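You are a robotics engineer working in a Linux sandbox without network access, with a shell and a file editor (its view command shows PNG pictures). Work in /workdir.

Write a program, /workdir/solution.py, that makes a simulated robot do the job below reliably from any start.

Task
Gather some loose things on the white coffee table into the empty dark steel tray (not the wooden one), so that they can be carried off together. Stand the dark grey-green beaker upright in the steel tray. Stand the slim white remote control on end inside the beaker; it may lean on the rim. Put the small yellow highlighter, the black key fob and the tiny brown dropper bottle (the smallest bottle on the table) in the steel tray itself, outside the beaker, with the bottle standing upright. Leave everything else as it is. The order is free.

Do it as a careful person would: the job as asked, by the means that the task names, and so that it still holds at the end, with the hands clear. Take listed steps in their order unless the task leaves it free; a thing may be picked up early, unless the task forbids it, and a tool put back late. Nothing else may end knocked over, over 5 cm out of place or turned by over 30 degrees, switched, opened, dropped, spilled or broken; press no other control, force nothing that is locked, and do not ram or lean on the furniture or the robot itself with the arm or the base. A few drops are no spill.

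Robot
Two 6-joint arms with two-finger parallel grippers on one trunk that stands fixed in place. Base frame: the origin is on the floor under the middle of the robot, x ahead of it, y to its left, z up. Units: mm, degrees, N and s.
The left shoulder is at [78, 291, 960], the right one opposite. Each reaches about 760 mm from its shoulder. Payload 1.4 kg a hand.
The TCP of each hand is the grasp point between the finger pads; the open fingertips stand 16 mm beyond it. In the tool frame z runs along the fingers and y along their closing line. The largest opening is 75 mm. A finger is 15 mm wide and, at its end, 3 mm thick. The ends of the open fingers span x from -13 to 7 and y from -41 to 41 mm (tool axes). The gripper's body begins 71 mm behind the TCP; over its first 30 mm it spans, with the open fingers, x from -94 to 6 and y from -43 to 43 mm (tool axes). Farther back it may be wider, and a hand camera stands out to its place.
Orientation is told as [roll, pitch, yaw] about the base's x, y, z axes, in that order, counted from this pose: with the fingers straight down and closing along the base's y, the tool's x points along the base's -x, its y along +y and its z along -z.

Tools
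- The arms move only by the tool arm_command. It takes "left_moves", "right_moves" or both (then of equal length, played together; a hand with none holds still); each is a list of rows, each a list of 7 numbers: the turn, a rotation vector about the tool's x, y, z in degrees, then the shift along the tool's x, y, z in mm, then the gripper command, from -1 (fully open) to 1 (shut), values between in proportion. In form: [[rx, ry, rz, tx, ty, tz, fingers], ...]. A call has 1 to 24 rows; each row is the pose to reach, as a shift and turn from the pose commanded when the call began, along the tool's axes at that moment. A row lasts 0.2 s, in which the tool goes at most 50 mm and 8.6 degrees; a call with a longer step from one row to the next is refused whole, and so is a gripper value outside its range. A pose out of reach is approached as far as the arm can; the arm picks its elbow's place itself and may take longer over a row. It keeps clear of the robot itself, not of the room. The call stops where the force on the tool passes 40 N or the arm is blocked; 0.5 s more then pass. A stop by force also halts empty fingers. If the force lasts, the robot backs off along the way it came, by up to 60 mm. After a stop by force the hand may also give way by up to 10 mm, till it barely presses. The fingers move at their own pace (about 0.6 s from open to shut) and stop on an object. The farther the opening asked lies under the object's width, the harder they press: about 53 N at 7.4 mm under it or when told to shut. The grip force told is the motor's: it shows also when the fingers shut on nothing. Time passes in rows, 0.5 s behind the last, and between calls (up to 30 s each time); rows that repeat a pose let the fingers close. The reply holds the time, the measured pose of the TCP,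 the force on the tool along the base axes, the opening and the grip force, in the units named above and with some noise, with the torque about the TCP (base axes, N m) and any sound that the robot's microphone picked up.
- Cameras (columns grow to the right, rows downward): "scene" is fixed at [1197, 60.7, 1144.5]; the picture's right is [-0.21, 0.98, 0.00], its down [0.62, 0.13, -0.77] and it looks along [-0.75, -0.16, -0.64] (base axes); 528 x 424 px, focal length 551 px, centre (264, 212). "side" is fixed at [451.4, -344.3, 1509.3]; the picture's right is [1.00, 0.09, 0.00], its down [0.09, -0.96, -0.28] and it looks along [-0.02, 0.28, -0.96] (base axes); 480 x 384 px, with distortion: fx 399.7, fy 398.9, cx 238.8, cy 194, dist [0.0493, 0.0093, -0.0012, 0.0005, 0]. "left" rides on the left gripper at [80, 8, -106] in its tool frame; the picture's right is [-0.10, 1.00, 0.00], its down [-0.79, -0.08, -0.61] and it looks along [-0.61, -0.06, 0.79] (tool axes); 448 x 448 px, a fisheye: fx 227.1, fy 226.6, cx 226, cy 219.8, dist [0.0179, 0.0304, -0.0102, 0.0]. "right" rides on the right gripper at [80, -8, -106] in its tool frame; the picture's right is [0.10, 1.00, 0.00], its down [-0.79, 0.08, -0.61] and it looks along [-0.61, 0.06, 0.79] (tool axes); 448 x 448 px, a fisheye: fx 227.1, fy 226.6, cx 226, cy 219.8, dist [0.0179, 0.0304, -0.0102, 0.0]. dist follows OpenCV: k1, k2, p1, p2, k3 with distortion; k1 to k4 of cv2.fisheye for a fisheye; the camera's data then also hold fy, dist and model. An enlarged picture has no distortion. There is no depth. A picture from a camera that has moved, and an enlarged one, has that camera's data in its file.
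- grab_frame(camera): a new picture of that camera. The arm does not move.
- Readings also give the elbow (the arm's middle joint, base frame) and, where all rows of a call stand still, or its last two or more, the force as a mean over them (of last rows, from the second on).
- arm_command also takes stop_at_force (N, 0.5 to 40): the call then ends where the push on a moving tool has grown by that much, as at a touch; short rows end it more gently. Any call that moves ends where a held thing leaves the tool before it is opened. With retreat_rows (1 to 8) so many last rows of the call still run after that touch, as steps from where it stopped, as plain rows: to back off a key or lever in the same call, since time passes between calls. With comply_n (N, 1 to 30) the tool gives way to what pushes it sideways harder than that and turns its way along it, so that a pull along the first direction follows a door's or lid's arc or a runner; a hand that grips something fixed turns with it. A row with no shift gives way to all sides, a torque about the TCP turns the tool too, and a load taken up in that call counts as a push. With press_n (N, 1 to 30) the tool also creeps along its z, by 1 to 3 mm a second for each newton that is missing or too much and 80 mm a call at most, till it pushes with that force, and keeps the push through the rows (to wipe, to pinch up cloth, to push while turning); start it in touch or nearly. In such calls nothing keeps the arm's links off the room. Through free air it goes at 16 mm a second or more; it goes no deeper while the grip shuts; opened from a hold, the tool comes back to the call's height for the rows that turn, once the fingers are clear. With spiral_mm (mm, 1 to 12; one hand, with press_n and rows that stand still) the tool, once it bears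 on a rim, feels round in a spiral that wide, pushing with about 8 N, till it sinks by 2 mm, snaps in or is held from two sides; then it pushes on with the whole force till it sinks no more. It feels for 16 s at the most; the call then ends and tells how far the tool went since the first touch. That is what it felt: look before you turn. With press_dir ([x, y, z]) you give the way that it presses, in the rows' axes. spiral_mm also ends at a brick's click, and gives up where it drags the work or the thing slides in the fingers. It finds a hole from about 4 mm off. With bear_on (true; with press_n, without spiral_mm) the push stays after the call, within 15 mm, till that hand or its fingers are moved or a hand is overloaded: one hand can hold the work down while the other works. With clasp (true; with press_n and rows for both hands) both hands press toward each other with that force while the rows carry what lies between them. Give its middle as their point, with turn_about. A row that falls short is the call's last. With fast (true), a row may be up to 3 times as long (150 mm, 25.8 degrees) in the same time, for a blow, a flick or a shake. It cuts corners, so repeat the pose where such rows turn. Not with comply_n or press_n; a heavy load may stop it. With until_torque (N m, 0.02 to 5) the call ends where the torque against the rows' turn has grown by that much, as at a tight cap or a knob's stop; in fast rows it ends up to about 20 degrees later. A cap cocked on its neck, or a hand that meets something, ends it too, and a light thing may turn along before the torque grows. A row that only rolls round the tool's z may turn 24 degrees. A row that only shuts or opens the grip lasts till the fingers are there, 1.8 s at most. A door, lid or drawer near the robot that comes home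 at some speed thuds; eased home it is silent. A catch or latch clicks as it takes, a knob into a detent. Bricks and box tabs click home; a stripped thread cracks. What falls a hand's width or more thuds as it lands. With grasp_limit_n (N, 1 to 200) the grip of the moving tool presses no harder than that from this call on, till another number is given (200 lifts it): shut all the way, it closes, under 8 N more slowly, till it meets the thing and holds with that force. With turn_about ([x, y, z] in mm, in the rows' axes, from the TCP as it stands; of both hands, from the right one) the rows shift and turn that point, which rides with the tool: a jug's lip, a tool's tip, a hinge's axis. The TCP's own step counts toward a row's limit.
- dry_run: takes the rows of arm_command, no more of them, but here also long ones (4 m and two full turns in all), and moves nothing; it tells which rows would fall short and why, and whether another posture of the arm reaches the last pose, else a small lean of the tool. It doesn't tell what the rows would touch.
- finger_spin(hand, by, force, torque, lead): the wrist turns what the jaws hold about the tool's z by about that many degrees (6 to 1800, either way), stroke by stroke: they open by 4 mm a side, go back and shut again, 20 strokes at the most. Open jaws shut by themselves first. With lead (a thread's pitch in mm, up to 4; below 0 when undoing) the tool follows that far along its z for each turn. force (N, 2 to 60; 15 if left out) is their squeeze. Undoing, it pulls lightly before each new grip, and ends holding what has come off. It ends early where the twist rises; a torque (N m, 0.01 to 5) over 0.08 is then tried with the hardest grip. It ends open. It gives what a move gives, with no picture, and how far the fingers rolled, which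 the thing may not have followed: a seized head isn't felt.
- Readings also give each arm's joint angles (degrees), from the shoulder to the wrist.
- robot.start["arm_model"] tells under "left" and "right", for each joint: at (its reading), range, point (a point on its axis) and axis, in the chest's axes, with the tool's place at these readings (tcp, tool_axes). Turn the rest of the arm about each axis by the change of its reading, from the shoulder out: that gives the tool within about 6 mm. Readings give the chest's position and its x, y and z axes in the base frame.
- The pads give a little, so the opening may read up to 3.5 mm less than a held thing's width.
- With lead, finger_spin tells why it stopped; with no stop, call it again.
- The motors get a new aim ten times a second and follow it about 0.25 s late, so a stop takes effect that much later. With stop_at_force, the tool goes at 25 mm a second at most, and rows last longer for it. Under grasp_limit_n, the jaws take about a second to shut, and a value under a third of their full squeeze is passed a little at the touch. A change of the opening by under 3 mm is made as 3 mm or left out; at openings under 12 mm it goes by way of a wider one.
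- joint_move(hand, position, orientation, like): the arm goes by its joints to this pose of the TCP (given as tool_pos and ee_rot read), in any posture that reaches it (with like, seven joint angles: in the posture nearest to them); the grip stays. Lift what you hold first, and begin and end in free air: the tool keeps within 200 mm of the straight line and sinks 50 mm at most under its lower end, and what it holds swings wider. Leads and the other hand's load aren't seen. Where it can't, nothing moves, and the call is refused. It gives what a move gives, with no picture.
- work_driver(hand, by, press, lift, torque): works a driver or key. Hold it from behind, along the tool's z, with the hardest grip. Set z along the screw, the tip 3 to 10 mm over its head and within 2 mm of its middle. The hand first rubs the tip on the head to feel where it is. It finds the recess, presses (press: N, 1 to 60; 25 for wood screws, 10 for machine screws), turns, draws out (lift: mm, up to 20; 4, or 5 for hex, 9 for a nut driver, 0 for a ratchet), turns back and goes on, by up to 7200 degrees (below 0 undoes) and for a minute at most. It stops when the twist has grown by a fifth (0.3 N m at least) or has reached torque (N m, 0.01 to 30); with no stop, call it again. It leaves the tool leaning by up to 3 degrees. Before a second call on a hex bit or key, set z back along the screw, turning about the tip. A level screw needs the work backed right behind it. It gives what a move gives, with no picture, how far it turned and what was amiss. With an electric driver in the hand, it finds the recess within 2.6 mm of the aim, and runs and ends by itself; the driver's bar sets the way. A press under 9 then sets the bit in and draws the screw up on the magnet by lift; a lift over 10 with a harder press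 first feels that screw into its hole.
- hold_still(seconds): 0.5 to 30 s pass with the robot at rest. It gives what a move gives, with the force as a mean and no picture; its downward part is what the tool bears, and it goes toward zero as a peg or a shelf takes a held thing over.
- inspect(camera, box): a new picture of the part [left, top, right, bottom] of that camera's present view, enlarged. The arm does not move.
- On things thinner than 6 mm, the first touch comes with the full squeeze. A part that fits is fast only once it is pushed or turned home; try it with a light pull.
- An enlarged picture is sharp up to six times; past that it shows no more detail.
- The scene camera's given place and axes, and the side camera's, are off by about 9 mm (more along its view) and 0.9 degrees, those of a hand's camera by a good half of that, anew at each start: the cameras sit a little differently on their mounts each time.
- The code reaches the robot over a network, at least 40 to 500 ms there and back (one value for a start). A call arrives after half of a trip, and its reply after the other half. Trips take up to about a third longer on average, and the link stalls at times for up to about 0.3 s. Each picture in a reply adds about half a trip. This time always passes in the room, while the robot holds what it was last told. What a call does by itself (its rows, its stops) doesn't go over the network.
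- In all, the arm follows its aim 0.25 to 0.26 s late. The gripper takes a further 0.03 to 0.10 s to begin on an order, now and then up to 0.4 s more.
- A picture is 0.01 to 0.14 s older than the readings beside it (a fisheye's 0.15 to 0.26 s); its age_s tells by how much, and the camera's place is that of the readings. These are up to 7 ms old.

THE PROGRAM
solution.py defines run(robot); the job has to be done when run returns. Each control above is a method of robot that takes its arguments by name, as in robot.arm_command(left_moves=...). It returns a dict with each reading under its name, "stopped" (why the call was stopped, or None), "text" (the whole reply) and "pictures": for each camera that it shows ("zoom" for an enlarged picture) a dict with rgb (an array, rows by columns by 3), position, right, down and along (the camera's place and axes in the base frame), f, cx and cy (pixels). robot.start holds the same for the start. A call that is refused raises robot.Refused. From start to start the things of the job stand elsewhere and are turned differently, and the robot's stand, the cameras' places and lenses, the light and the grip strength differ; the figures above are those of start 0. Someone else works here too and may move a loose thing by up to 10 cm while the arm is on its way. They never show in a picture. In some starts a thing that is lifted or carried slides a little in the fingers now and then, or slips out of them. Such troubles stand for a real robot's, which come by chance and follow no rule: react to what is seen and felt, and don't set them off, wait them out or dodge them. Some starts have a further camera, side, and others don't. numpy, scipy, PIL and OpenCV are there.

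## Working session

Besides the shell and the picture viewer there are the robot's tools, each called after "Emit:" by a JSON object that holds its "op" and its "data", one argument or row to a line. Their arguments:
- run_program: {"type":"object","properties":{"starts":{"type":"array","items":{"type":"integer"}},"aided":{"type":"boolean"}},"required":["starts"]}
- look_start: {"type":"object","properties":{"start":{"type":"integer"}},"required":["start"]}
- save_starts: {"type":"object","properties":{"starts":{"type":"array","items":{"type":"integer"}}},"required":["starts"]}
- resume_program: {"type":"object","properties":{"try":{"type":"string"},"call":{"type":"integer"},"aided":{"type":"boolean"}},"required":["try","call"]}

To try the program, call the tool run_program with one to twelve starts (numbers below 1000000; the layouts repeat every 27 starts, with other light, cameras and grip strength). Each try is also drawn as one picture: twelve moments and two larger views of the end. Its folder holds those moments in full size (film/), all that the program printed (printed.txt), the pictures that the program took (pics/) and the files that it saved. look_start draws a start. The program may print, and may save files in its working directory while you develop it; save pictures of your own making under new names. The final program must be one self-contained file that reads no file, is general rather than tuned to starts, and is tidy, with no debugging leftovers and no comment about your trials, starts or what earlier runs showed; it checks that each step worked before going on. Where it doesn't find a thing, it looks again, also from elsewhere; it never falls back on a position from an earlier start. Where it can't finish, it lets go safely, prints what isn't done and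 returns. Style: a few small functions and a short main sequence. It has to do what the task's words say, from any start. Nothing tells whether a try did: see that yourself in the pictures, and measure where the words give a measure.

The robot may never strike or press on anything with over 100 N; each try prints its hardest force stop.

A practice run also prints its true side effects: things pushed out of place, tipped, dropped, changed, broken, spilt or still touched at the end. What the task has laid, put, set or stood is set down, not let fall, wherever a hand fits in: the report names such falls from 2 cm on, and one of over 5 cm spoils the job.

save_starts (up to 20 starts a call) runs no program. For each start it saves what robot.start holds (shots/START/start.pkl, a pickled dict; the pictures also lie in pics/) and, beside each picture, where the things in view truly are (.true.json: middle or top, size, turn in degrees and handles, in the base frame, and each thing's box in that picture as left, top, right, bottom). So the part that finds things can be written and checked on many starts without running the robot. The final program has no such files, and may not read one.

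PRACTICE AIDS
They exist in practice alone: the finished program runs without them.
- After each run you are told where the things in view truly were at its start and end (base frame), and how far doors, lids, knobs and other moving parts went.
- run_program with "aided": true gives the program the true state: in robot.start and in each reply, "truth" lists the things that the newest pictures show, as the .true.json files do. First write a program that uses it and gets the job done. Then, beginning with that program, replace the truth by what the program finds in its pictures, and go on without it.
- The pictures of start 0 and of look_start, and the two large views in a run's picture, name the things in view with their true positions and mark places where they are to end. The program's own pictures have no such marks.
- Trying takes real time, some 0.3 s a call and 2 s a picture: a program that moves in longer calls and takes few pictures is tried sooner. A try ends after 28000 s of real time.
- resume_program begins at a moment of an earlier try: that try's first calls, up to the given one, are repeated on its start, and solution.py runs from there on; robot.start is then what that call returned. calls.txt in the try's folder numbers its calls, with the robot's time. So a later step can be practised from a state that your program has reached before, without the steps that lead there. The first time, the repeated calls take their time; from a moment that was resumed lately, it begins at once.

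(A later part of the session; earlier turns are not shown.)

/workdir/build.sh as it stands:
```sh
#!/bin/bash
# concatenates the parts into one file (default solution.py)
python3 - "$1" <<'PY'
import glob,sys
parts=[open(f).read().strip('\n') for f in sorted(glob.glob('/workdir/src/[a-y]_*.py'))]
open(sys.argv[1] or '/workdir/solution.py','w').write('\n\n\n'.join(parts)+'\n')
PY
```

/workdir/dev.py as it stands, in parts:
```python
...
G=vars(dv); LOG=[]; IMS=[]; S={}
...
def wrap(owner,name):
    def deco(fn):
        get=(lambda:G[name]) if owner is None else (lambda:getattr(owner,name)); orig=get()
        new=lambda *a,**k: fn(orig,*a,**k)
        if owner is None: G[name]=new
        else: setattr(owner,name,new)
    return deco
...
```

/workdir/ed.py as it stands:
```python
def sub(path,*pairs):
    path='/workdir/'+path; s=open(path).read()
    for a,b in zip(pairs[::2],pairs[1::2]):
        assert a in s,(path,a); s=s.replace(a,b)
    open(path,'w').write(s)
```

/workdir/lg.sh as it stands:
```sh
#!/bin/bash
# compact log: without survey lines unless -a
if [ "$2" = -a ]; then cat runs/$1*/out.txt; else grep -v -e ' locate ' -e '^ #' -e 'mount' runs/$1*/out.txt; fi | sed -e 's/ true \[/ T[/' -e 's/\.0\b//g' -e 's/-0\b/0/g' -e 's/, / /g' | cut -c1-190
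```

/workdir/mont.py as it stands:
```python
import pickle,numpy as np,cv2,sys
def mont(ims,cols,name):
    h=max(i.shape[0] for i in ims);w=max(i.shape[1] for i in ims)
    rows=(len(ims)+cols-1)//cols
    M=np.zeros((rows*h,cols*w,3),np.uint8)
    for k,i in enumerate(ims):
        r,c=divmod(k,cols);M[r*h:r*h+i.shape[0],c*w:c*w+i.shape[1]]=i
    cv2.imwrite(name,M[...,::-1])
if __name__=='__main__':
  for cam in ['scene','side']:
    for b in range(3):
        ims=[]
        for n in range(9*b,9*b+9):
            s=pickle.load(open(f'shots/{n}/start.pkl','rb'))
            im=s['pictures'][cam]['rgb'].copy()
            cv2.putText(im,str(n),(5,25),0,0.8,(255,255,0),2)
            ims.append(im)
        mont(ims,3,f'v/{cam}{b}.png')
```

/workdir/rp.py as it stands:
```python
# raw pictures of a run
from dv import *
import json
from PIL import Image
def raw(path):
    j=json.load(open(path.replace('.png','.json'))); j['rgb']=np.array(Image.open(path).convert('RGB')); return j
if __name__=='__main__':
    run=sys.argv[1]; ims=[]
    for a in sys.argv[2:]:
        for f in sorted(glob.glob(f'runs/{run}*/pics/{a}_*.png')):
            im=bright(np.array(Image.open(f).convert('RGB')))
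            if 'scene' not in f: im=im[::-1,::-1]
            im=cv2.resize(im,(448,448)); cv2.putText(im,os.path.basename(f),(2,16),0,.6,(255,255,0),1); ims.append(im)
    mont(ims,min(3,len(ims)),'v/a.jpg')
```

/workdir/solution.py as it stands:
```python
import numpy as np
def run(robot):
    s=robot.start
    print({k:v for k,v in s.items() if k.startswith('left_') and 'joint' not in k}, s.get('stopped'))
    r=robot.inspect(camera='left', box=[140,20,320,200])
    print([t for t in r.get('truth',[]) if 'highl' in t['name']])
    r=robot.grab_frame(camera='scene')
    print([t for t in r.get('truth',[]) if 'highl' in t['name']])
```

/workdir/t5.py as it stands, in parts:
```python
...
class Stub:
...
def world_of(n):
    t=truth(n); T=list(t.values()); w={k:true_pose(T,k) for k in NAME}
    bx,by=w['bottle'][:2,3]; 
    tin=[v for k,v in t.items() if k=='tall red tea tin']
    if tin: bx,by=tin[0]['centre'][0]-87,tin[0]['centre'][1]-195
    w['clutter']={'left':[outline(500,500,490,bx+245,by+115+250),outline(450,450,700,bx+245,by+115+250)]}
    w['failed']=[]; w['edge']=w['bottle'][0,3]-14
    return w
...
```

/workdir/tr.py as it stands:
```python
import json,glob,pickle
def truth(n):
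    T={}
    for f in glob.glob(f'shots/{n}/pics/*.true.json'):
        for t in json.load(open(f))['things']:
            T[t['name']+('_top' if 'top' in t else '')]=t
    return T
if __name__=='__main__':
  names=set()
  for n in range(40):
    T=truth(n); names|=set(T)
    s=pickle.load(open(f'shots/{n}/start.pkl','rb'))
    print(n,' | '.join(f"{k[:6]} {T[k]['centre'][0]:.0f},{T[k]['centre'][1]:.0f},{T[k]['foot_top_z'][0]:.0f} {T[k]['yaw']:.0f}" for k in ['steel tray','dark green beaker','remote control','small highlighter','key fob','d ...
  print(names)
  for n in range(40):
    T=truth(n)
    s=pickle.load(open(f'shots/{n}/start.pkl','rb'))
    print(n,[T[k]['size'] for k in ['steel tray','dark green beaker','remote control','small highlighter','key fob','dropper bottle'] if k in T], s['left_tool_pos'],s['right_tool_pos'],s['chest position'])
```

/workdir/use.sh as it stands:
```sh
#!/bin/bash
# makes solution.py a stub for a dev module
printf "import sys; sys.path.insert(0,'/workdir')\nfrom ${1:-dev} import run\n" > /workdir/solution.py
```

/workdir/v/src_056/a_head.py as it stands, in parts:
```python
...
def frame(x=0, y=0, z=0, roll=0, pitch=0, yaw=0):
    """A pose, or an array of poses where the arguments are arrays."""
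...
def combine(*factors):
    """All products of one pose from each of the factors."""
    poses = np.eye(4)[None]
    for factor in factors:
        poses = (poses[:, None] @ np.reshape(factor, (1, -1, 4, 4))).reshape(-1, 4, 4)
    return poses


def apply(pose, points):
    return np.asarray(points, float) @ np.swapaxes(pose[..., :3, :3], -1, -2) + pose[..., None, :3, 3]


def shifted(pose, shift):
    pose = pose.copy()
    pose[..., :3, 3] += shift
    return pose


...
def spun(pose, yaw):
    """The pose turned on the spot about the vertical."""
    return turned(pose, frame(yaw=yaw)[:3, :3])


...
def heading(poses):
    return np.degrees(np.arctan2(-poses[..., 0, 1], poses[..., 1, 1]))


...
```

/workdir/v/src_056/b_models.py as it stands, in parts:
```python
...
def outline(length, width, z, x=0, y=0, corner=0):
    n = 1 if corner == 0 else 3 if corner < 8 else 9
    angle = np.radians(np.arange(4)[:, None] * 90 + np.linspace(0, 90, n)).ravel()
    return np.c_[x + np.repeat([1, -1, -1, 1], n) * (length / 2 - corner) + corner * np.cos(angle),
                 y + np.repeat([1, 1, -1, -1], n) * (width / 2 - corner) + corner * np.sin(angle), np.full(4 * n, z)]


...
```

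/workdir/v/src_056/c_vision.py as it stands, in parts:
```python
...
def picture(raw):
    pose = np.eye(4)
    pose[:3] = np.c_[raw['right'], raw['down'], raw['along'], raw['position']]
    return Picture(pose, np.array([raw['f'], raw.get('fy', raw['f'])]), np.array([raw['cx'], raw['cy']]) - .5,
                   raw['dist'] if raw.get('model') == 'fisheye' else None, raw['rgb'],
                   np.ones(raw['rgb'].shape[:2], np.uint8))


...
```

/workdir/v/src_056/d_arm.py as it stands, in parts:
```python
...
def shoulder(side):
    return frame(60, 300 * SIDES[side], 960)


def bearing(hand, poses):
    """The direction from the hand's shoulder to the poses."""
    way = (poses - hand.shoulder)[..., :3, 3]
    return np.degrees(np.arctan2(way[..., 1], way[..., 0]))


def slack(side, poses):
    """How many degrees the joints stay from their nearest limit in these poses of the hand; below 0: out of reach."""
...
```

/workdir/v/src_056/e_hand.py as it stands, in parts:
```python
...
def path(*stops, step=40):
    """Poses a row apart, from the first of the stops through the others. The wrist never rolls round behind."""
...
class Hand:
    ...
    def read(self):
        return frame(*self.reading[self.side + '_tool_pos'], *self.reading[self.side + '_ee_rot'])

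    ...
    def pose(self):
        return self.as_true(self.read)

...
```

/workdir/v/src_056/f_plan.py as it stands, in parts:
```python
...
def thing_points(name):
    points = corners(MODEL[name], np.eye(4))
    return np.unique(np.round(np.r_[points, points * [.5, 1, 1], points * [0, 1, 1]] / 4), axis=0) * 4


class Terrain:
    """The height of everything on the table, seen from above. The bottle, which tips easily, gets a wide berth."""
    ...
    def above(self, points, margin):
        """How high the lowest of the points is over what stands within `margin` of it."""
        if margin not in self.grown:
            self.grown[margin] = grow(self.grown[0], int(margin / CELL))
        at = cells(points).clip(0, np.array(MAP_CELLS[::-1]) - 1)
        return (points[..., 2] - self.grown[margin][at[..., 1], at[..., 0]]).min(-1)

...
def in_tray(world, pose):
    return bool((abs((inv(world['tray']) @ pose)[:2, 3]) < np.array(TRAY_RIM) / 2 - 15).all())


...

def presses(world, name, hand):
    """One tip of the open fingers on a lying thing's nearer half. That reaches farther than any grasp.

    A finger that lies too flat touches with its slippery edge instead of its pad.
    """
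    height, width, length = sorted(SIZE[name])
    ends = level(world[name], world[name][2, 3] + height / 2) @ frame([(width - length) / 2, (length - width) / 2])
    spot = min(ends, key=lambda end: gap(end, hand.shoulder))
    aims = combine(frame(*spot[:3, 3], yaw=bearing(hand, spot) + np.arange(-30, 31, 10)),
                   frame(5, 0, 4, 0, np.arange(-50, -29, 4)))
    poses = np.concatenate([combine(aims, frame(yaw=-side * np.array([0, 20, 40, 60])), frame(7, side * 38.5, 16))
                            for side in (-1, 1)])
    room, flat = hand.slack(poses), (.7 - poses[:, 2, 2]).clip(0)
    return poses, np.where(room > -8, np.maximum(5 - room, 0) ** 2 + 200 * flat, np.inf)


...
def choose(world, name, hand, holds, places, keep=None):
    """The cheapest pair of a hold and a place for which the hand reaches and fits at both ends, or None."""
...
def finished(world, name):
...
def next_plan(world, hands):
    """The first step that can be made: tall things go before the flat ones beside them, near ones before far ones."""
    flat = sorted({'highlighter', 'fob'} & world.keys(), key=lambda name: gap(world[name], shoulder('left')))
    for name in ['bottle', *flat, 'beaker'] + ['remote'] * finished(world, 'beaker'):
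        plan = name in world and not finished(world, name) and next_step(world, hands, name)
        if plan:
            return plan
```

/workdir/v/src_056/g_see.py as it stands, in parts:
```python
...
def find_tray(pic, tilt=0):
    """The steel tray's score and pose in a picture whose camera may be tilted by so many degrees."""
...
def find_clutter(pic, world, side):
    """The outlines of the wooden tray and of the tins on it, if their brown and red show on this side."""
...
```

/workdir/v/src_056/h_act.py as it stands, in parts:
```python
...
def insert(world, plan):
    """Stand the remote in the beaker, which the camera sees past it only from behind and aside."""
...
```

View /workdir/v/a.jpg

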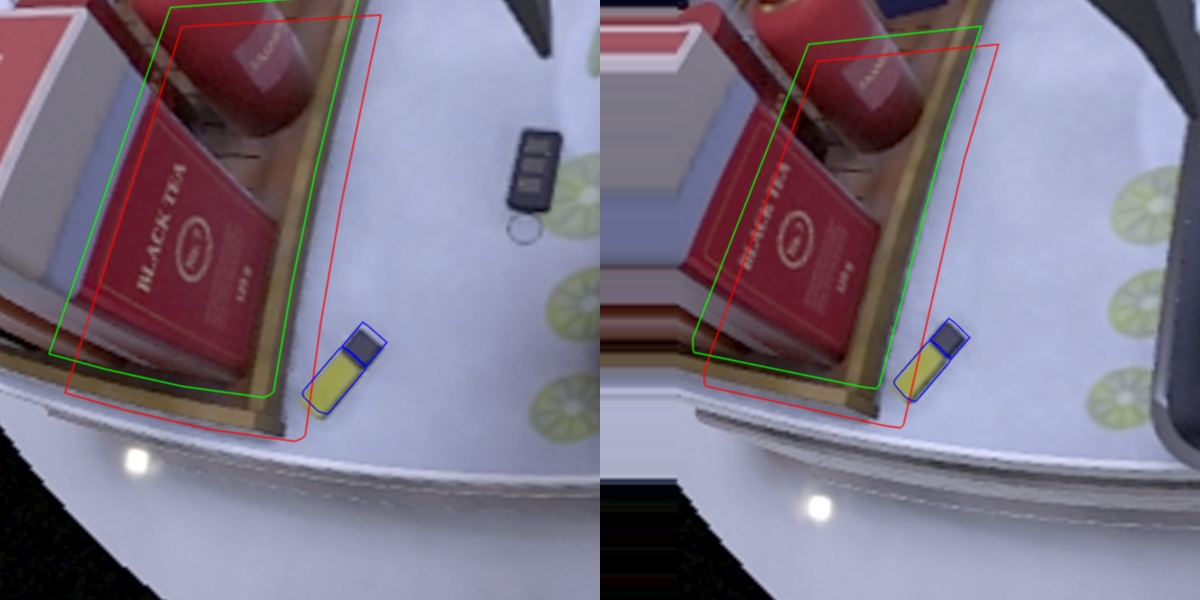

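```bash
cd /workdir && nproc && cat > t52.py <<'E'
# displaced flat things: is there a plan?  t52.py N
from dv import *
from t5 import Stub, world_of
from multiprocessing import Pool
cv2.setNumThreads(1)
def make(n):
    rng=np.random.default_rng(n); w=world_of(n%27); name=('highlighter','fob')[n//27%2]
    wood=w['clutter']['left'][0]; y0=wood[:,1].min()+26; x0=wood[:,0].min()
    true={**w,'clutter':{'left':[outline(500,500,490,x0+250,y0+250)]}}
    T=Terrain(true,name)
    for _ in range(200):
        a,r=rng.uniform(0,7),rng.uniform(40,100); p=spun(shifted(w[name],[r*np.cos(a),r*np.sin(a),0]),rng.uniform(0,360))
        pts=apply(p,thing_points(name))
        if T.above(pts,4)>-2.5 and pts[:,0].min()>w['edge']-5 and not in_tray(w,p): break
    w[name]=p; return w,name,pts[:,1].max()-y0
def one(n):
    w,name,near=make(n); p0=w[name]; hands=[Stub('left'),Stub('right')]; s=''
    for i in range(12):
        if all(finished(w,k) for k in SMALL): break
        p=next_plan(w,hands)
        if not p: break
        w[p.name]=p.goal; s+=f"{p.hand.side[0].upper()}{p.name[:3]}:{p.places.__name__[:4]}({p.cost:.0f}) "
    return n,name,all(finished(w,k) for k in SMALL),gap(p0,shoulder('left')),near,heading(p0),s
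if __name__=='__main__':
    ns=range(int(sys.argv[1])) if len(sys.argv)==2 else list(map(int,sys.argv[1:]))
    R=Pool(os.cpu_count()).map(one,ns,1)
    pickle.dump(R,open('v/t52.pkl','wb'))
    far=[r for r in R if not r[2] and r[3]>590]
    print(len(R),'ok',sum(r[2] for r in R),'too far',len(far))
    for r in R:
        if not r[2] and r[3]<=590: print(r[0],r[1][:4],f'r{r[3]:.0f} wood{r[4]:.0f} yaw{r[5]:.0f}',r[6][:80])
E
OMP_NUM_THREADS=1 OPENBLAS_NUM_THREADS=1 timeout 560 python3 t52.py 108
```

```text
2
108 ok 81 too far 21
12 high r441 wood-11 yaw-2 Lbot:tray(9) Lfob:tray(28) Rbea:tray(6) Rrem:hand(22) Rrem:in_b(5) 
21 high r541 wood-10 yaw161 Lbot:tray(6) Lfob:near(20) Lfob:tray(8) Rbea:tray(5) Rrem:in_b(5) 
62 high r446 wood-6 yaw14 Lbot:tray(9) Rbot:asid(24) Lfob:tray(13) Rbea:tray(7) Rrem:hand(17) Rrem:in_b(5)
75 high r573 wood-22 yaw120 Lbot:tray(6) Lfob:near(20) Lfob:tray(8) Rbea:tray(5) Rrem:in_b(5) 
82 fob r561 wood-19 yaw-11 Lbot:tray(8) Lhig:tray(12) Rbea:tray(5) Rrem:in_b(4) 
88 fob r578 wood-11 yaw129 Lbot:tray(7) Lhig:tray(12) Rbea:tray(5) Rrem:in_b(5) 
```

```bash
cd /workdir && cat > t53.py <<'E'
# near edge of the wooden tray as found, counted from the tall tin's middle
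from dv import *
from rp import raw
from t5 import world_of
from multiprocessing import Pool
cv2.setNumThreads(1)
def one(d):
    n=int(d.split('start')[1]); w=world_of(n%27); wood=w['clutter']['left'][0]; ty=wood[:,1].min()+80; tx=wood[:,0].min()+92
    f=[f for f in sorted(glob.glob(d+'/pics/*_left.png')) if '/000_' not in f][0]
    pic=picture(raw(f)); s,seen=find_tray(pic,4); pic=pic._replace(pose=w['tray']@inv(seen)@pic.pose); eye=pic.pose[:3,3]
    e=find_clutter(pic,w,1)[0]; out=[]
    for z in (463,425):
        q=eye[:2]+(e[:,:2]-eye[:2])*(eye[2]-z)/(eye[2]-463)
        m=np.zeros((1200,1200),np.uint8); cv2.fillConvexPoly(m,cv2.convexHull(q.astype(np.int32)),1)
        out+=[np.argmax(m[:,int(tx+dx)])-ty for dx in (-50,50,150)]+[q[:,0].min()-tx]
    return n,out
if __name__=='__main__':
    R=Pool(2).map(one,sorted(glob.glob('runs/05[789]_start*')+glob.glob('runs/042_start*')),1)
    A=np.array([r[1] for r in R]); print('min',A.min(0),'\nmed',np.median(A,0),'\nmax',A.max(0),'\nsd',A.std(0))
    print(np.sort(A[:,4]).round(),np.sort(A[:,6]).round())
E
OMP_NUM_THREADS=1 OPENBLAS_NUM_THREADS=1 timeout 560 python3 t53.py; python3 - <<'E'
import sys; sys.path.insert(0,'/workdir')
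from tr import truth
for k,v in truth(12).items():
    if 'tea' in k or 'wood' in k: print(k,v.get('centre'),v.get('size'),v.get('foot_top_z'))
E
```

```text
min [ -74.   -77.   -82.  -209.5  -54.   -59.   -63.  -219.2] 
med [-69.  -73.  -77.  -97.  -49.  -54.  -58.  -94.1] 
max [-65. -70. -74. -92. -45. -50. -55. -88.] 
sd [ 2.1  1.7  1.8 21.1  2.4  2.1  1.7 23.2]
[-54. -54. -54. -54. -53. -52. -52. -52. -52. -52. -51. -51. -51. -51. -50. -50. -50. -50. -50. -49. -49. -49. -49. -49. -49. -49. -49. -49. -48. -48. -48. -48. -47. -47. -46. -46. -46. -46. -45.] [-63. -62. -61. -60. -60. -60. -60. -59. -59. -59. -59. -59. -59. -59. -59. -59. -59. -58. -58. -58. -58. -58. -58. -58. -58. -58. -58. -57. -57. -57. -57. -57. -57. -57. -56. -56. -56. -55. -55.]
tea cup_top None [43.0, 43.0] None
tall red tea tin lid [517.0, 385.0, 667.0] [95.0, 125.0, 40.0] [647.0, 687.0]
tall red tea tin [517.0, 385.0, 569.0] [92.0, 122.0, 228.0] [455.0, 683.0]
orange tea tin lid [514.0, 479.0, 630.0] [88.0, 123.0, 30.0] [615.0, 645.0]
round red tea caddy lid [686.0, 374.0, 634.0] [54.0, 54.0, 22.0] [623.0, 645.0]
orange tea tin [514.0, 479.0, 548.0] [85.0, 120.0, 186.0] [455.0, 641.0]
slim red tea caddy lid [639.0, 461.0, 614.0] [76.0, 76.0, 18.0] [605.0, 623.0]
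round red tea caddy [686.0, 374.0, 548.0] [88.0, 88.0, 186.0] [455.0, 641.0]
```

```bash
cd /workdir && python3 - <<'E'
import re
s=open('t52.py').read()
s=s.replace("""    wood=w['clutter']['left'][0]; y0=wood[:,1].min()+26; x0=wood[:,0].min()
""","""    a,b=w['clutter']['left']; w['clutter']['left']=[a+[-5,8,-12],b+[-2,11,0]]
    wood=w['clutter']['left'][0]; y0=wood[:,1].min()+12; x0=wood[:,0].min()
""")
s=s.replace("""        if T.above(pts,4)>-2.5 and pts[:,0].min()>w['edge']-5 and not in_tray(w,p): break
""","""        if T.above(pts,4)>-2.5 and pts[:,0].min()>w['edge']-5 and not in_tray(w,p) and gap(p,shoulder('left'))<570 and (n<1000 or pts[:,1].max()>y0-45): break
    else: return None,name,0
""")
s=s.replace("w,name,near=make(n); p0","w,name,near=make(n)\n    if w is None: return None\n    p0")
s=s.replace("R=Pool(os.cpu_count()).map(one,ns,1)","R=[r for r in Pool(os.cpu_count()).map(one,ns,1) if r]")
s=s.replace("range(int(sys.argv[1])) if len(sys.argv)==2 else list(map(int,sys.argv[1:]))","range(int(sys.argv[1]),int(sys.argv[2]))")
open('t52.py','w').write(s)
E
time OMP_NUM_THREADS=1 OPENBLAS_NUM_THREADS=1 timeout 570 python3 t52.py 1026 1134
```

```text
95 ok 93 too far 0
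1047 high r555 wood-10 yaw127 Lbot:tray(6) Lfob:near(19) Lfob:tray(7) Rbea:tray(5) Rrem:in_b(5) 
1075 fob r517 wood-7 yaw-84 Lbot:tray(7) Lhig:tray(10) Rbea:tray(5) Rrem:in_b(5) 
real	5m26.515s
user	10m23.416s
sys	0m16.824s
```

```bash
cd /workdir && grep -l "def presses" src/*.py && python3 - <<'E'
import sys; sys.path.insert(0,'/workdir')
from ed import sub
import glob
f=[f for f in glob.glob('src/*.py') if 'def presses' in open(f).read()][0]
sub(f,'''    """One tip of the open fingers on a lying thing's nearer half. That reaches farther than any grasp.
''','''    """One tip of the open fingers on a lying thing, best on its nearer half. That reaches farther than any grasp.
''','''    spot = min(ends, key=lambda end: gap(end, hand.shoulder))
    aims = combine(frame(*spot[:3, 3], yaw=bearing(hand, spot) + np.arange(-30, 31, 10)),
                   frame(5, 0, 4, 0, np.arange(-50, -29, 4)))
    poses = np.concatenate([combine(aims, frame(yaw=-side * np.array([0, 20, 40, 60])), frame(7, side * 38.5, 16))
                            for side in (-1, 1)])
    room, flat = hand.slack(poses), (.7 - poses[:, 2, 2]).clip(0)
    return poses, np.where(room > -8, np.maximum(5 - room, 0) ** 2 + 200 * flat, np.inf)
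''','''    aims = [frame(*end[:3, 3], yaw=bearing(hand, end) + np.arange(-30, 31, 10))
            for end in sorted(ends, key=lambda end: gap(end, hand.shoulder))]
    tips = [frame(yaw=-side * np.array([0, 20, 40, 60])) @ frame(7, side * 38.5, 16) for side in (-1, 1)]
    poses = combine(aims, frame(5, 0, 4, 0, np.arange(-50, -29, 4)), tips)
    room, flat, farther = hand.slack(poses), (.7 - poses[:, 2, 2]).clip(0), np.repeat([0, 1], len(poses) // 2)
    return poses, np.where(room > -8, np.maximum(5 - room, 0) ** 2 + 200 * flat + 100 * farther, np.inf)
''')
E
sed -i 's/        print(next_plan(w,\[h,Stub(.right.)\]))/        p=next_plan(w,[h,Stub("right")]); print(p and (p.holds.__name__,p.cost,numbers(w["highlighter"]@p.grasp),numbers(p.goal)))/' t51.py; python3 t51.py | grep -v '^\[\['; python3 t52.py 1047 1048;  python3 t52.py 1075 1076
```

```text
src/f_plan.py
[386.7  78.1 884. ]
grasps 306 reach 109 free 13 both 0
presses 672 reach 672 free 71 both 71
nearer 111
('presses', np.float64(126.51132990890085), array([495.6, 234.2, 458.4,   0. , -30. ,   6.3]), array([450., 236., 431.,   0.,  -0., -37.]))
[347.2 -14.6 890.2]
grasps 306 reach 109 free 4 both 0
presses 672 reach 672 free 46 both 46
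nearer 82
('presses', np.float64(132.5529965755675), array([495.6, 234.2, 458.4,   0. , -30. ,   6.3]), array([450., 236., 431.,   0.,  -0., -37.]))
1 ok 1 too far 0
1 ok 1 too far 0
```

```bash
cd /workdir && ./build.sh && awk 'length>120' solution.py | wc -l && ./use.sh
```

```text
0
```

Emit:
{"op": "resume_program", "data": {
  "try": "059_start525",
  "call": 157
}}

```text
start 525: the program ran to its end; ended at 202 s after 0 calls; force stops 0; side effects: highlighter was dropped, not set down; picture: runs/063_start525/film.png
truly, at the start (base frame, mm): dark green beaker middle [552.0, -378.0, 479.0], turned -114.0 degrees; steel tray top [589.0, -57.0, 427.0], turned 85.0 degrees; remote control middle [476.0, -260.0, 433.0], turned -10.0 degrees; tea cup top [552.0, -378.0, 430.0], turned -114.0 degrees; small highlighter middle [519.0, 212.0, 431.0], turned -70.0 degrees; key fob middle [609.0, 154.0, 432.0], turned 170.0 degrees; dropper bottle middle [430.0, 190.0, 459.0], turned -90.0 degrees; lid middle [430.0, 190.0, 488.0], turned -90.0 degrees; tall red tea tin lid middle [517.0, 385.0, 667.0], turned -92.0 degrees; tall red tea tin middle [517.0, 385.0, 569.0], turned -92.0 degrees; steel tray middle [589.0, -57.0, 449.0], turned 85.0 degrees; orange tea tin lid middle [514.0, 479.0, 630.0], turned -92.0 degrees; round red tea caddy lid middle [686.0, 374.0, 634.0], turned -90.0 degrees; orange tea tin middle [514.0, 479.0, 548.0], turned -92.0 degrees; round red tea caddy middle [686.0, 374.0, 548.0], turned -90.0 degrees
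truly, at the end (base frame, mm): dark green beaker middle [552.0, -378.0, 479.0], turned -114.0 degrees; steel tray top [589.0, -57.0, 427.0], turned 84.0 degrees; remote control middle [476.0, -260.0, 433.0], turned -10.0 degrees; tea cup top [552.0, -378.0, 430.0], turned -114.0 degrees; small highlighter middle [483.0, -71.0, 435.0], turned -20.0 degrees; key fob middle [609.0, 154.0, 432.0], turned 170.0 degrees; dropper bottle middle [488.0, 19.0, 463.0], turned -121.0 degrees; lid middle [488.0, 19.0, 492.0], turned -121.0 degrees; steel tray middle [589.0, -57.0, 449.0], turned 84.0 degrees; tall red tea tin middle [517.0, 385.0, 569.0], turned -92.0 degrees; tall red tea tin lid middle [517.0, 385.0, 667.0], turned -92.0 degrees
```

```bash
cd /workdir && tail -8 runs/063_start525/out.txt; cat top.py | head -60 | cut -c1-200
```

```text
    hands, world = [Hand(robot, side) for side in ('right', 'left')], first_look(robot)
                    ~~~~^^^^^^^^^^^^^
  File "/workdir/src/e_hand.py", line 25, in __init__
    camera = picture(robot.start['pictures'][side])
                     ~~~~~~~~~~~~~~~~~~~~~~~^^^^^^
KeyError: 'right'

end c0 t0 cpu0 {}
# dev: tips the bottle over at its first pick-up, to practise the recovery
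from dev import *
import dev
@wrap(None,'pick_up')
def _(f,world,p):
    f(world,p)
    if p.name=='bottle' and not S.get('tipped'):
        S['tipped']=1; h=p.hand; rng=np.random.default_rng(int(abs(world['tray'][0,3]*100)))
        a=rng.uniform(-100,100); R=(frame(yaw=a)@frame(pitch=38)@frame(yaw=-a))[:3,:3]
        h.move(turned(shifted(h.pose,-24*UP),R)); h.grip(OPEN); h.move(shifted(h.pose,30*UP)); h.asked=0; h.send(np.eye(4)[None]); 
        raise Setback('tipped on purpose')
@wrap(None,'next_plan')
def _(f,world,hands):
    if S.get('tipped') and finished(world,'bottle'): raise SystemError('bottle done')
    return f(world,hands)
```

```bash
cd /workdir && cat > far.py <<'E'
# dev: forces presses on the far end
from dev import *
import dev
@wrap(None,'presses')
def _(f,world,name,hand):
    p,c=f(world,name,hand); c[:len(c)//2]=np.inf; return p,c
@wrap(None,'next_plan')
def _(f,world,hands):
    done=S.setdefault('done',[])
    if not finished(world,'bottle'): return f(world,hands)
    hand=[h for h in hands if h.side=='left'][0]
    for name in ('highlighter','fob'):
        while done.count(name)<2 and name in world:
            done.append(name); p=choose(world,name,hand,G['presses'],nearer_places)
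            if p: return p
    raise SystemError('done')
E
./use.sh far
```

```text
(no output)
```

Emit:
{"op": "run_program", "data": {
  "starts": [525,521,516],
  "aided": true
}}

```text
start 525: the program ran to its end; ended at 227 s after 177 calls; force stops 0; side effects: none; picture: runs/064_start525/film.png
truly, at the start (base frame, mm): dark green beaker middle [552.0, -378.0, 479.0], turned -114.0 degrees; steel tray top [589.0, -57.0, 427.0], turned 85.0 degrees; remote control middle [476.0, -260.0, 433.0], turned -10.0 degrees; tea cup top [552.0, -378.0, 430.0], turned -114.0 degrees; small highlighter middle [519.0, 212.0, 431.0], turned -70.0 degrees; key fob middle [609.0, 154.0, 432.0], turned 170.0 degrees; dropper bottle middle [430.0, 190.0, 459.0], turned -90.0 degrees; lid middle [430.0, 190.0, 488.0], turned -90.0 degrees; tall red tea tin lid middle [517.0, 385.0, 667.0], turned -92.0 degrees; tall red tea tin middle [517.0, 385.0, 569.0], turned -92.0 degrees; steel tray middle [589.0, -57.0, 449.0], turned 85.0 degrees; orange tea tin lid middle [514.0, 479.0, 630.0], turned -92.0 degrees; round red tea caddy lid middle [686.0, 374.0, 634.0], turned -90.0 degrees; orange tea tin middle [514.0, 479.0, 548.0], turned -92.0 degrees; round red tea caddy middle [686.0, 374.0, 548.0], turned -90.0 degrees
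truly, at the end (base frame, mm): dark green beaker middle [552.0, -378.0, 479.0], turned -114.0 degrees; steel tray top [589.0, -57.0, 427.0], turned 84.0 degrees; remote control middle [476.0, -260.0, 433.0], turned -10.0 degrees; tea cup top [552.0, -378.0, 430.0], turned -114.0 degrees; small highlighter middle [430.0, 241.0, 431.0], turned -83.0 degrees; key fob middle [609.0, 154.0, 432.0], turned 170.0 degrees; dropper bottle middle [490.0, 20.0, 463.0], turned -122.0 degrees; lid middle [490.0, 20.0, 492.0], turned -122.0 degrees; tall red tea tin middle [517.0, 385.0, 569.0], turned -92.0 degrees; tall red tea tin lid middle [517.0, 385.0, 667.0], turned -92.0 degrees; orange tea tin middle [514.0, 479.0, 548.0], turned -92.0 degrees; orange tea tin lid middle [514.0, 479.0, 630.0], turned -92.0 degrees; steel tray middle [589.0, -57.0, 449.0], turned 84.0 degrees; round red tea caddy middle [686.0, 374.0, 548.0], turned -90.0 degrees; round red tea caddy lid middle [686.0, 374.0, 634.0], turned -90.0 degrees; slim red tea caddy middle [639.0, 462.0, 537.0], turned -90.0 degrees

start 521: the program ran to its end; ended at 275 s after 247 calls; force stops 0; side effects: none; picture: runs/064_start521/film.png
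truly, at the start (base frame, mm): dark green beaker middle [531.0, -340.0, 479.0], turned -107.0 degrees; steel tray top [596.0, -60.0, 427.0], turned -89.0 degrees; remote control middle [394.0, -374.0, 433.0], turned 23.0 degrees; tea cup top [531.0, -340.0, 430.0], turned -107.0 degrees; small highlighter middle [541.0, 236.0, 431.0], turned 41.0 degrees; key fob middle [456.0, 135.0, 432.0], turned 180.0 degrees; dropper bottle middle [380.0, 190.0, 459.0], turned -90.0 degrees; lid middle [380.0, 190.0, 488.0], turned -90.0 degrees; tall red tea tin lid middle [467.0, 385.0, 667.0], turned -92.0 degrees; tall red tea tin middle [467.0, 385.0, 569.0], turned -92.0 degrees; round red tea caddy lid middle [636.0, 374.0, 634.0], turned -90.0 degrees; steel tray middle [596.0, -60.0, 449.0], turned -89.0 degrees; orange tea tin lid middle [464.0, 479.0, 630.0], turned -92.0 degrees; round red tea caddy middle [636.0, 374.0, 548.0], turned -90.0 degrees; slim red tea caddy lid middle [589.0, 461.0, 614.0], turned -90.0 degrees; orange tea tin middle [464.0, 479.0, 548.0], turned -92.0 degrees
truly, at the end (base frame, mm): dark green beaker middle [531.0, -340.0, 479.0], turned -107.0 degrees; steel tray top [596.0, -60.0, 427.0], turned -89.0 degrees; remote control middle [394.0, -374.0, 433.0], turned 23.0 degrees; tea cup top [531.0, -340.0, 430.0], turned -107.0 degrees; small highlighter middle [418.0, 248.0, 431.0], turned 45.0 degrees; key fob middle [382.0, 147.0, 432.0], turned 180.0 degrees; dropper bottle middle [491.0, -5.0, 463.0], turned -90.0 degrees; tall red tea tin middle [467.0, 385.0, 569.0], turned -92.0 degrees; lid middle [491.0, -5.0, 492.0], turned -90.0 degrees; tall red tea tin lid middle [467.0, 385.0, 667.0], turned -92.0 degrees; round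 red tea caddy middle [636.0, 374.0, 548.0], turned -90.0 degrees; round red tea caddy lid middle [636.0, 374.0, 634.0], turned -90.0 degrees; orange tea tin middle [464.0, 479.0, 548.0], turned -92.0 degrees; orange tea tin lid middle [464.0, 479.0, 630.0], turned -92.0 degrees; slim red tea caddy middle [589.0, 461.0, 537.0], turned -90.0 degrees; slim red tea caddy lid middle [589.0, 461.0, 614.0], turned -90.0 degrees

start 516: the program ran to its end; ended at 237 s after 234 calls; force stops 0; side effects: none; picture: runs/064_start516/film.png
truly, at the start (base frame, mm): dark green beaker middle [548.0, -248.0, 479.0], turned 153.0 degrees; steel tray top [490.0, 10.0, 427.0], turned -90.0 degrees; remote control middle [327.0, -274.0, 433.0], turned 75.0 degrees; tea cup top [548.0, -248.0, 430.0], turned 153.0 degrees; small highlighter middle [473.0, 293.0, 431.0], turned 143.0 degrees; key fob middle [640.0, 251.0, 432.0], turned 40.0 degrees; dropper bottle middle [330.0, 240.0, 459.0], turned -90.0 degrees; lid middle [330.0, 240.0, 488.0], turned -90.0 degrees; steel tray middle [490.0, 10.0, 449.0], turned -90.0 degrees; tall red tea tin lid middle [417.0, 435.0, 667.0], turned -92.0 degrees; tall red tea tin middle [417.0, 435.0, 569.0], turned -92.0 degrees; round red tea caddy lid middle [586.0, 424.0, 634.0], turned -90.0 degrees; round red tea caddy middle [586.0, 424.0, 548.0], turned -90.0 degrees; orange tea tin lid middle [414.0, 529.0, 630.0], turned -92.0 degrees; slim red tea caddy lid middle [539.0, 512.0, 614.0], turned -90.0 degrees; orange tea tin middle [414.0, 529.0, 548.0], turned -92.0 degrees
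truly, at the end (base frame, mm): dark green beaker middle [548.0, -248.0, 479.0], turned 153.0 degrees; steel tray top [490.0, 10.0, 427.0], turned -90.0 degrees; remote control middle [327.0, -274.0, 433.0], turned 75.0 degrees; tea cup top [548.0, -248.0, 430.0], turned 153.0 degrees; small highlighter middle [396.0, 299.0, 431.0], turned 138.0 degrees; key fob middle [487.0, 247.0, 432.0], turned 40.0 degrees; dropper bottle middle [489.0, 71.0, 463.0], turned -90.0 degrees; tall red tea tin middle [417.0, 435.0, 569.0], turned -92.0 degrees; round red tea caddy middle [586.0, 424.0, 548.0], turned -90.0 degrees; round red tea caddy lid middle [586.0, 424.0, 634.0], turned -90.0 degrees; tall red tea tin lid middle [417.0, 435.0, 667.0], turned -92.0 degrees; slim red tea caddy middle [539.0, 512.0, 537.0], turned -90.0 degrees; slim red tea caddy lid middle [539.0, 512.0, 614.0], turned -90.0 degrees; lid middle [489.0, 71.0, 492.0], turned -90.0 degrees; orange tea tin middle [414.0, 529.0, 548.0], turned -92.0 degrees; orange tea tin lid middle [414.0, 529.0, 630.0], turned -92.0 degrees
```

```bash
cd /workdir && ./lg.sh 064 | grep -E "PLAN|slid|now|confirm|TRAY|>>|!!" | grep -v -E "bott" | cut -c1-150
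```

```text
runs/064_start516/out.txt:     TRAY T[490 10 449] y-90 h48
runs/064_start516/out.txt:c95 t217 PLAN left highlighter nearer_places cost 105 from [498 260 458 0 -30 -2] to [468 260 458 0 -30 -2]
runs/064_start516/out.txt:   slid [448 313 431 0 0 144] 2/5 43/-6
runs/064_start516/out.txt:     now T[430 301 431] y140 h12
runs/064_start516/out.txt:  #18 c135 confirm high 0.60 [433 319 437 0 -8 142] d[-15.5 7 6.2 4.8 6.3 -2.1] T[430 301 431] y140 h12
runs/064_start516/out.txt:c135 t262 PLAN left highlighter nearer_places cost 102 from [453 267 458 0 -30 -2] to [483 257 458 0 -30 -2]
runs/064_start516/out.txt:   slid [403 309 431 0 0 142] 3/5 41/-2
runs/064_start516/out.txt:     now T[396 299 431] y138 h12
runs/064_start516/out.txt:  #21 c172 confirm high 0.63 [402 318 429 1 -5 139] d[0.8 8.1 -1.7 2.5 4.5 -3.2] T[396 299 431] y138 h12
runs/064_start516/out.txt:c172 t301 PLAN left fob nearer_places cost 114 from [638 309 460 0 -46 16] to [458 289 460 0 -46 16]
runs/064_start516/out.txt:   SHORT 189 1 rows row 1 (row 1: joint 2 at its end ; short by 4 mm and 0 degrees) lower:48 slide:172 carry_out:10
runs/064_start516/out.txt:     TRAY 
runs/064_start516/out.txt:   slid [466 241 432 0 0 35] 6/1 44/-3
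runs/064_start516/out.txt:     TRAY T[490 10 449] y-90 h48
runs/064_start516/out.txt:     now T[460 234 432] y40 h15
runs/064_start516/out.txt:  #24 c202 confirm fob 0.60 [454 239 433 0 3 36] d[-12 -1.1 0.9 -2 2.6 0.8] T[460 234 432] y40 h15
runs/064_start516/out.txt:c202 t360 PLAN left fob nearer_places cost 104 from [460 288 461 0 -42 11] to [490 308 461 0 -42 11]
runs/064_start516/out.txt:   slid [484 259 432 0 0 35] 3/5 40/-4
runs/064_start516/out.txt:     TRAY 
runs/064_start516/out.txt:     now T[487 247 432] y40 h15
runs/064_start516/out.txt:  #27 c234 confirm fob 0.57 [484 253 432 0 2 36] d[0.5 -6.7 0.1 -1.4 1.1 1.5] T[487 247 432] y40 h15
runs/064_start521/out.txt:     TRAY T[596 -60 449] y-89 h48
runs/064_start521/out.txt:c100 t224 PLAN left highlighter nearer_places cost 106 from [553 213 458 0 -34 -16] to [463 213 458 0 -34 -16]
runs/064_start521/out.txt:   slid [454 236 431 0 0 41] 2/3 42/-4
runs/064_start521/out.txt:     TRAY 
runs/064_start521/out.txt:     now T[451 242 431] y44 h12
runs/064_start521/out.txt:  #16 c140 confirm high 0.63 [447 243 435 0 2 42] d[-6.6 6.3 3.8 -1 1.3 0.7] T[451 242 431] y44 h12
runs/064_start521/out.txt:c140 t275 PLAN left highlighter nearer_places cost 101 from [456 220 458 0 -34 -16] to [426 220 458 0 -34 -16]
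runs/064_start521/out.txt:     TRAY T[596 -60 449] y-89 h48
runs/064_start521/out.txt:   slid [417 243 431 0 0 41] 3/2 43/-5
runs/064_start521/out.txt:     TRAY 
runs/064_start521/out.txt:     now T[418 248 431] y45 h12
runs/064_start521/out.txt:  #19 c178 confirm high 0.63 [412 248 432 1 3 43] d[-5.7 5 0.9 -1.2 2.5 2] T[418 248 431] y45 h12
runs/064_start521/out.txt:c178 t334 PLAN left fob nearer_places cost 105 from [496 171 461 0 -34 -11] to [456 181 461 0 -34 -11]
runs/064_start521/out.txt:     TRAY T[596 -60 449] y-89 h48
runs/064_start521/out.txt:   slid [428 144 432 0 0 177] 2/4 41/-4
runs/064_start521/out.txt:     now T[412 146 432] y180 h15
runs/064_start521/out.txt:  #22 c215 confirm fob 0.61 [422 146 433 0 -3 177] d[-6.2 1.5 0.5 0 2.8 0.1] T[412 146 432] y180 h15
runs/064_start521/out.txt:c215 t399 PLAN left fob nearer_places cost 101 from [450 182 461 0 -34 -13] to [420 182 461 0 -34 -13]
runs/064_start521/out.txt:   slid [392 146 432 0 0 177] 2/6 41/-6
runs/064_start521/out.txt:     now T[382 147 432] y180 h15
runs/064_start521/out.txt:  #25 c247 confirm fob 0.57 [388 145 433 0 -3 178] d[-3.6 0.6 0.7 0 2.6 0.8] T[382 147 432] y180 h15
runs/064_start525/out.txt:     TRAY T[589 -57 449] y85 h48
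runs/064_start525/out.txt:     TRAY T[589 -57 449] y84 h48
runs/064_start525/out.txt:c107 t260 PLAN left highlighter nearer_places cost 105 from [495 169 458 0 -34 -43] to [425 179 458 0 -34 -43]
runs/064_start525/out.txt:   slid [452 239 431 0 0 -69] 0/3 42/-4
runs/064_start525/out.txt:     now T[463 234 431] y-79 h12
runs/064_start525/out.txt:  #21 c144 confirm high 0.67 [453 240 432 0 2 -78] d[1.6 0.8 0.9 1.8 0.2 -8.5] T[463 234 431] y-79 h12
runs/064_start525/out.txt:c144 t313 PLAN left highlighter nearer_places cost 101 from [433 188 458 0 -34 -43] to [403 188 458 0 -34 -43]
runs/064_start525/out.txt:   slid [423 240 431 0 0 -80] 1/2 43/-4
runs/064_start525/out.txt:     now T[430 241 431] y-83 h12
runs/064_start525/out.txt:  #24 c177 confirm high 0.68 [418 247 431 -1 -1 -83] d[-5.2 6.5 0.5 -1.2 0.9 -3.2] T[430 241 431] y-83 h12
```

```bash
cd /workdir; ./build.sh && cp solution.py v/solution_065.py && cp -r src v/src_065 && diff v/solution_057.py solution.py; export OMP_NUM_THREADS=1 OPENBLAS_NUM_THREADS=1; (timeout 560 python3 t5.py $(seq 0 40) > v/o1.txt & timeout 560 python3 t5.py $(seq 41 80) > v/o2.txt; wait); cat v/o1.txt v/o2.txt | grep -c OK; grep FAIL v/o1.txt v/o2.txt; grep -h -E "\(1[0-9][0-9]\)" v/o1.txt v/o2.txt | head
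```

```text
601c601
<     """One tip of the open fingers on a lying thing's nearer half. That reaches farther than any grasp.
---
>     """One tip of the open fingers on a lying thing, best on its nearer half. That reaches farther than any grasp.
607,613c607,612
<     spot = min(ends, key=lambda end: gap(end, hand.shoulder))
<     aims = combine(frame(*spot[:3, 3], yaw=bearing(hand, spot) + np.arange(-30, 31, 10)),
<                    frame(5, 0, 4, 0, np.arange(-50, -29, 4)))
<     poses = np.concatenate([combine(aims, frame(yaw=-side * np.array([0, 20, 40, 60])), frame(7, side * 38.5, 16))
<                             for side in (-1, 1)])
<     room, flat = hand.slack(poses), (.7 - poses[:, 2, 2]).clip(0)
<     return poses, np.where(room > -8, np.maximum(5 - room, 0) ** 2 + 200 * flat, np.inf)
---
>     aims = [frame(*end[:3, 3], yaw=bearing(hand, end) + np.arange(-30, 31, 10))
>             for end in sorted(ends, key=lambda end: gap(end, hand.shoulder))]
>     tips = [frame(yaw=-side * np.array([0, 20, 40, 60])) @ frame(7, side * 38.5, 16) for side in (-1, 1)]
>     poses = combine(aims, frame(5, 0, 4, 0, np.arange(-50, -29, 4)), tips)
>     room, flat, farther = hand.slack(poses), (.7 - poses[:, 2, 2]).clip(0), np.repeat([0, 1], len(poses) // 2)
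>     return poses, np.where(room > -8, np.maximum(5 - room, 0) ** 2 + 200 * flat + 100 * farther, np.inf)
81
63: Lbot:tray(6) Lhig:tray(13) Lfob:near(130) Lfob:tray(15) Rbea:tray(5) Rrem:in_b(5)  OK 7
```

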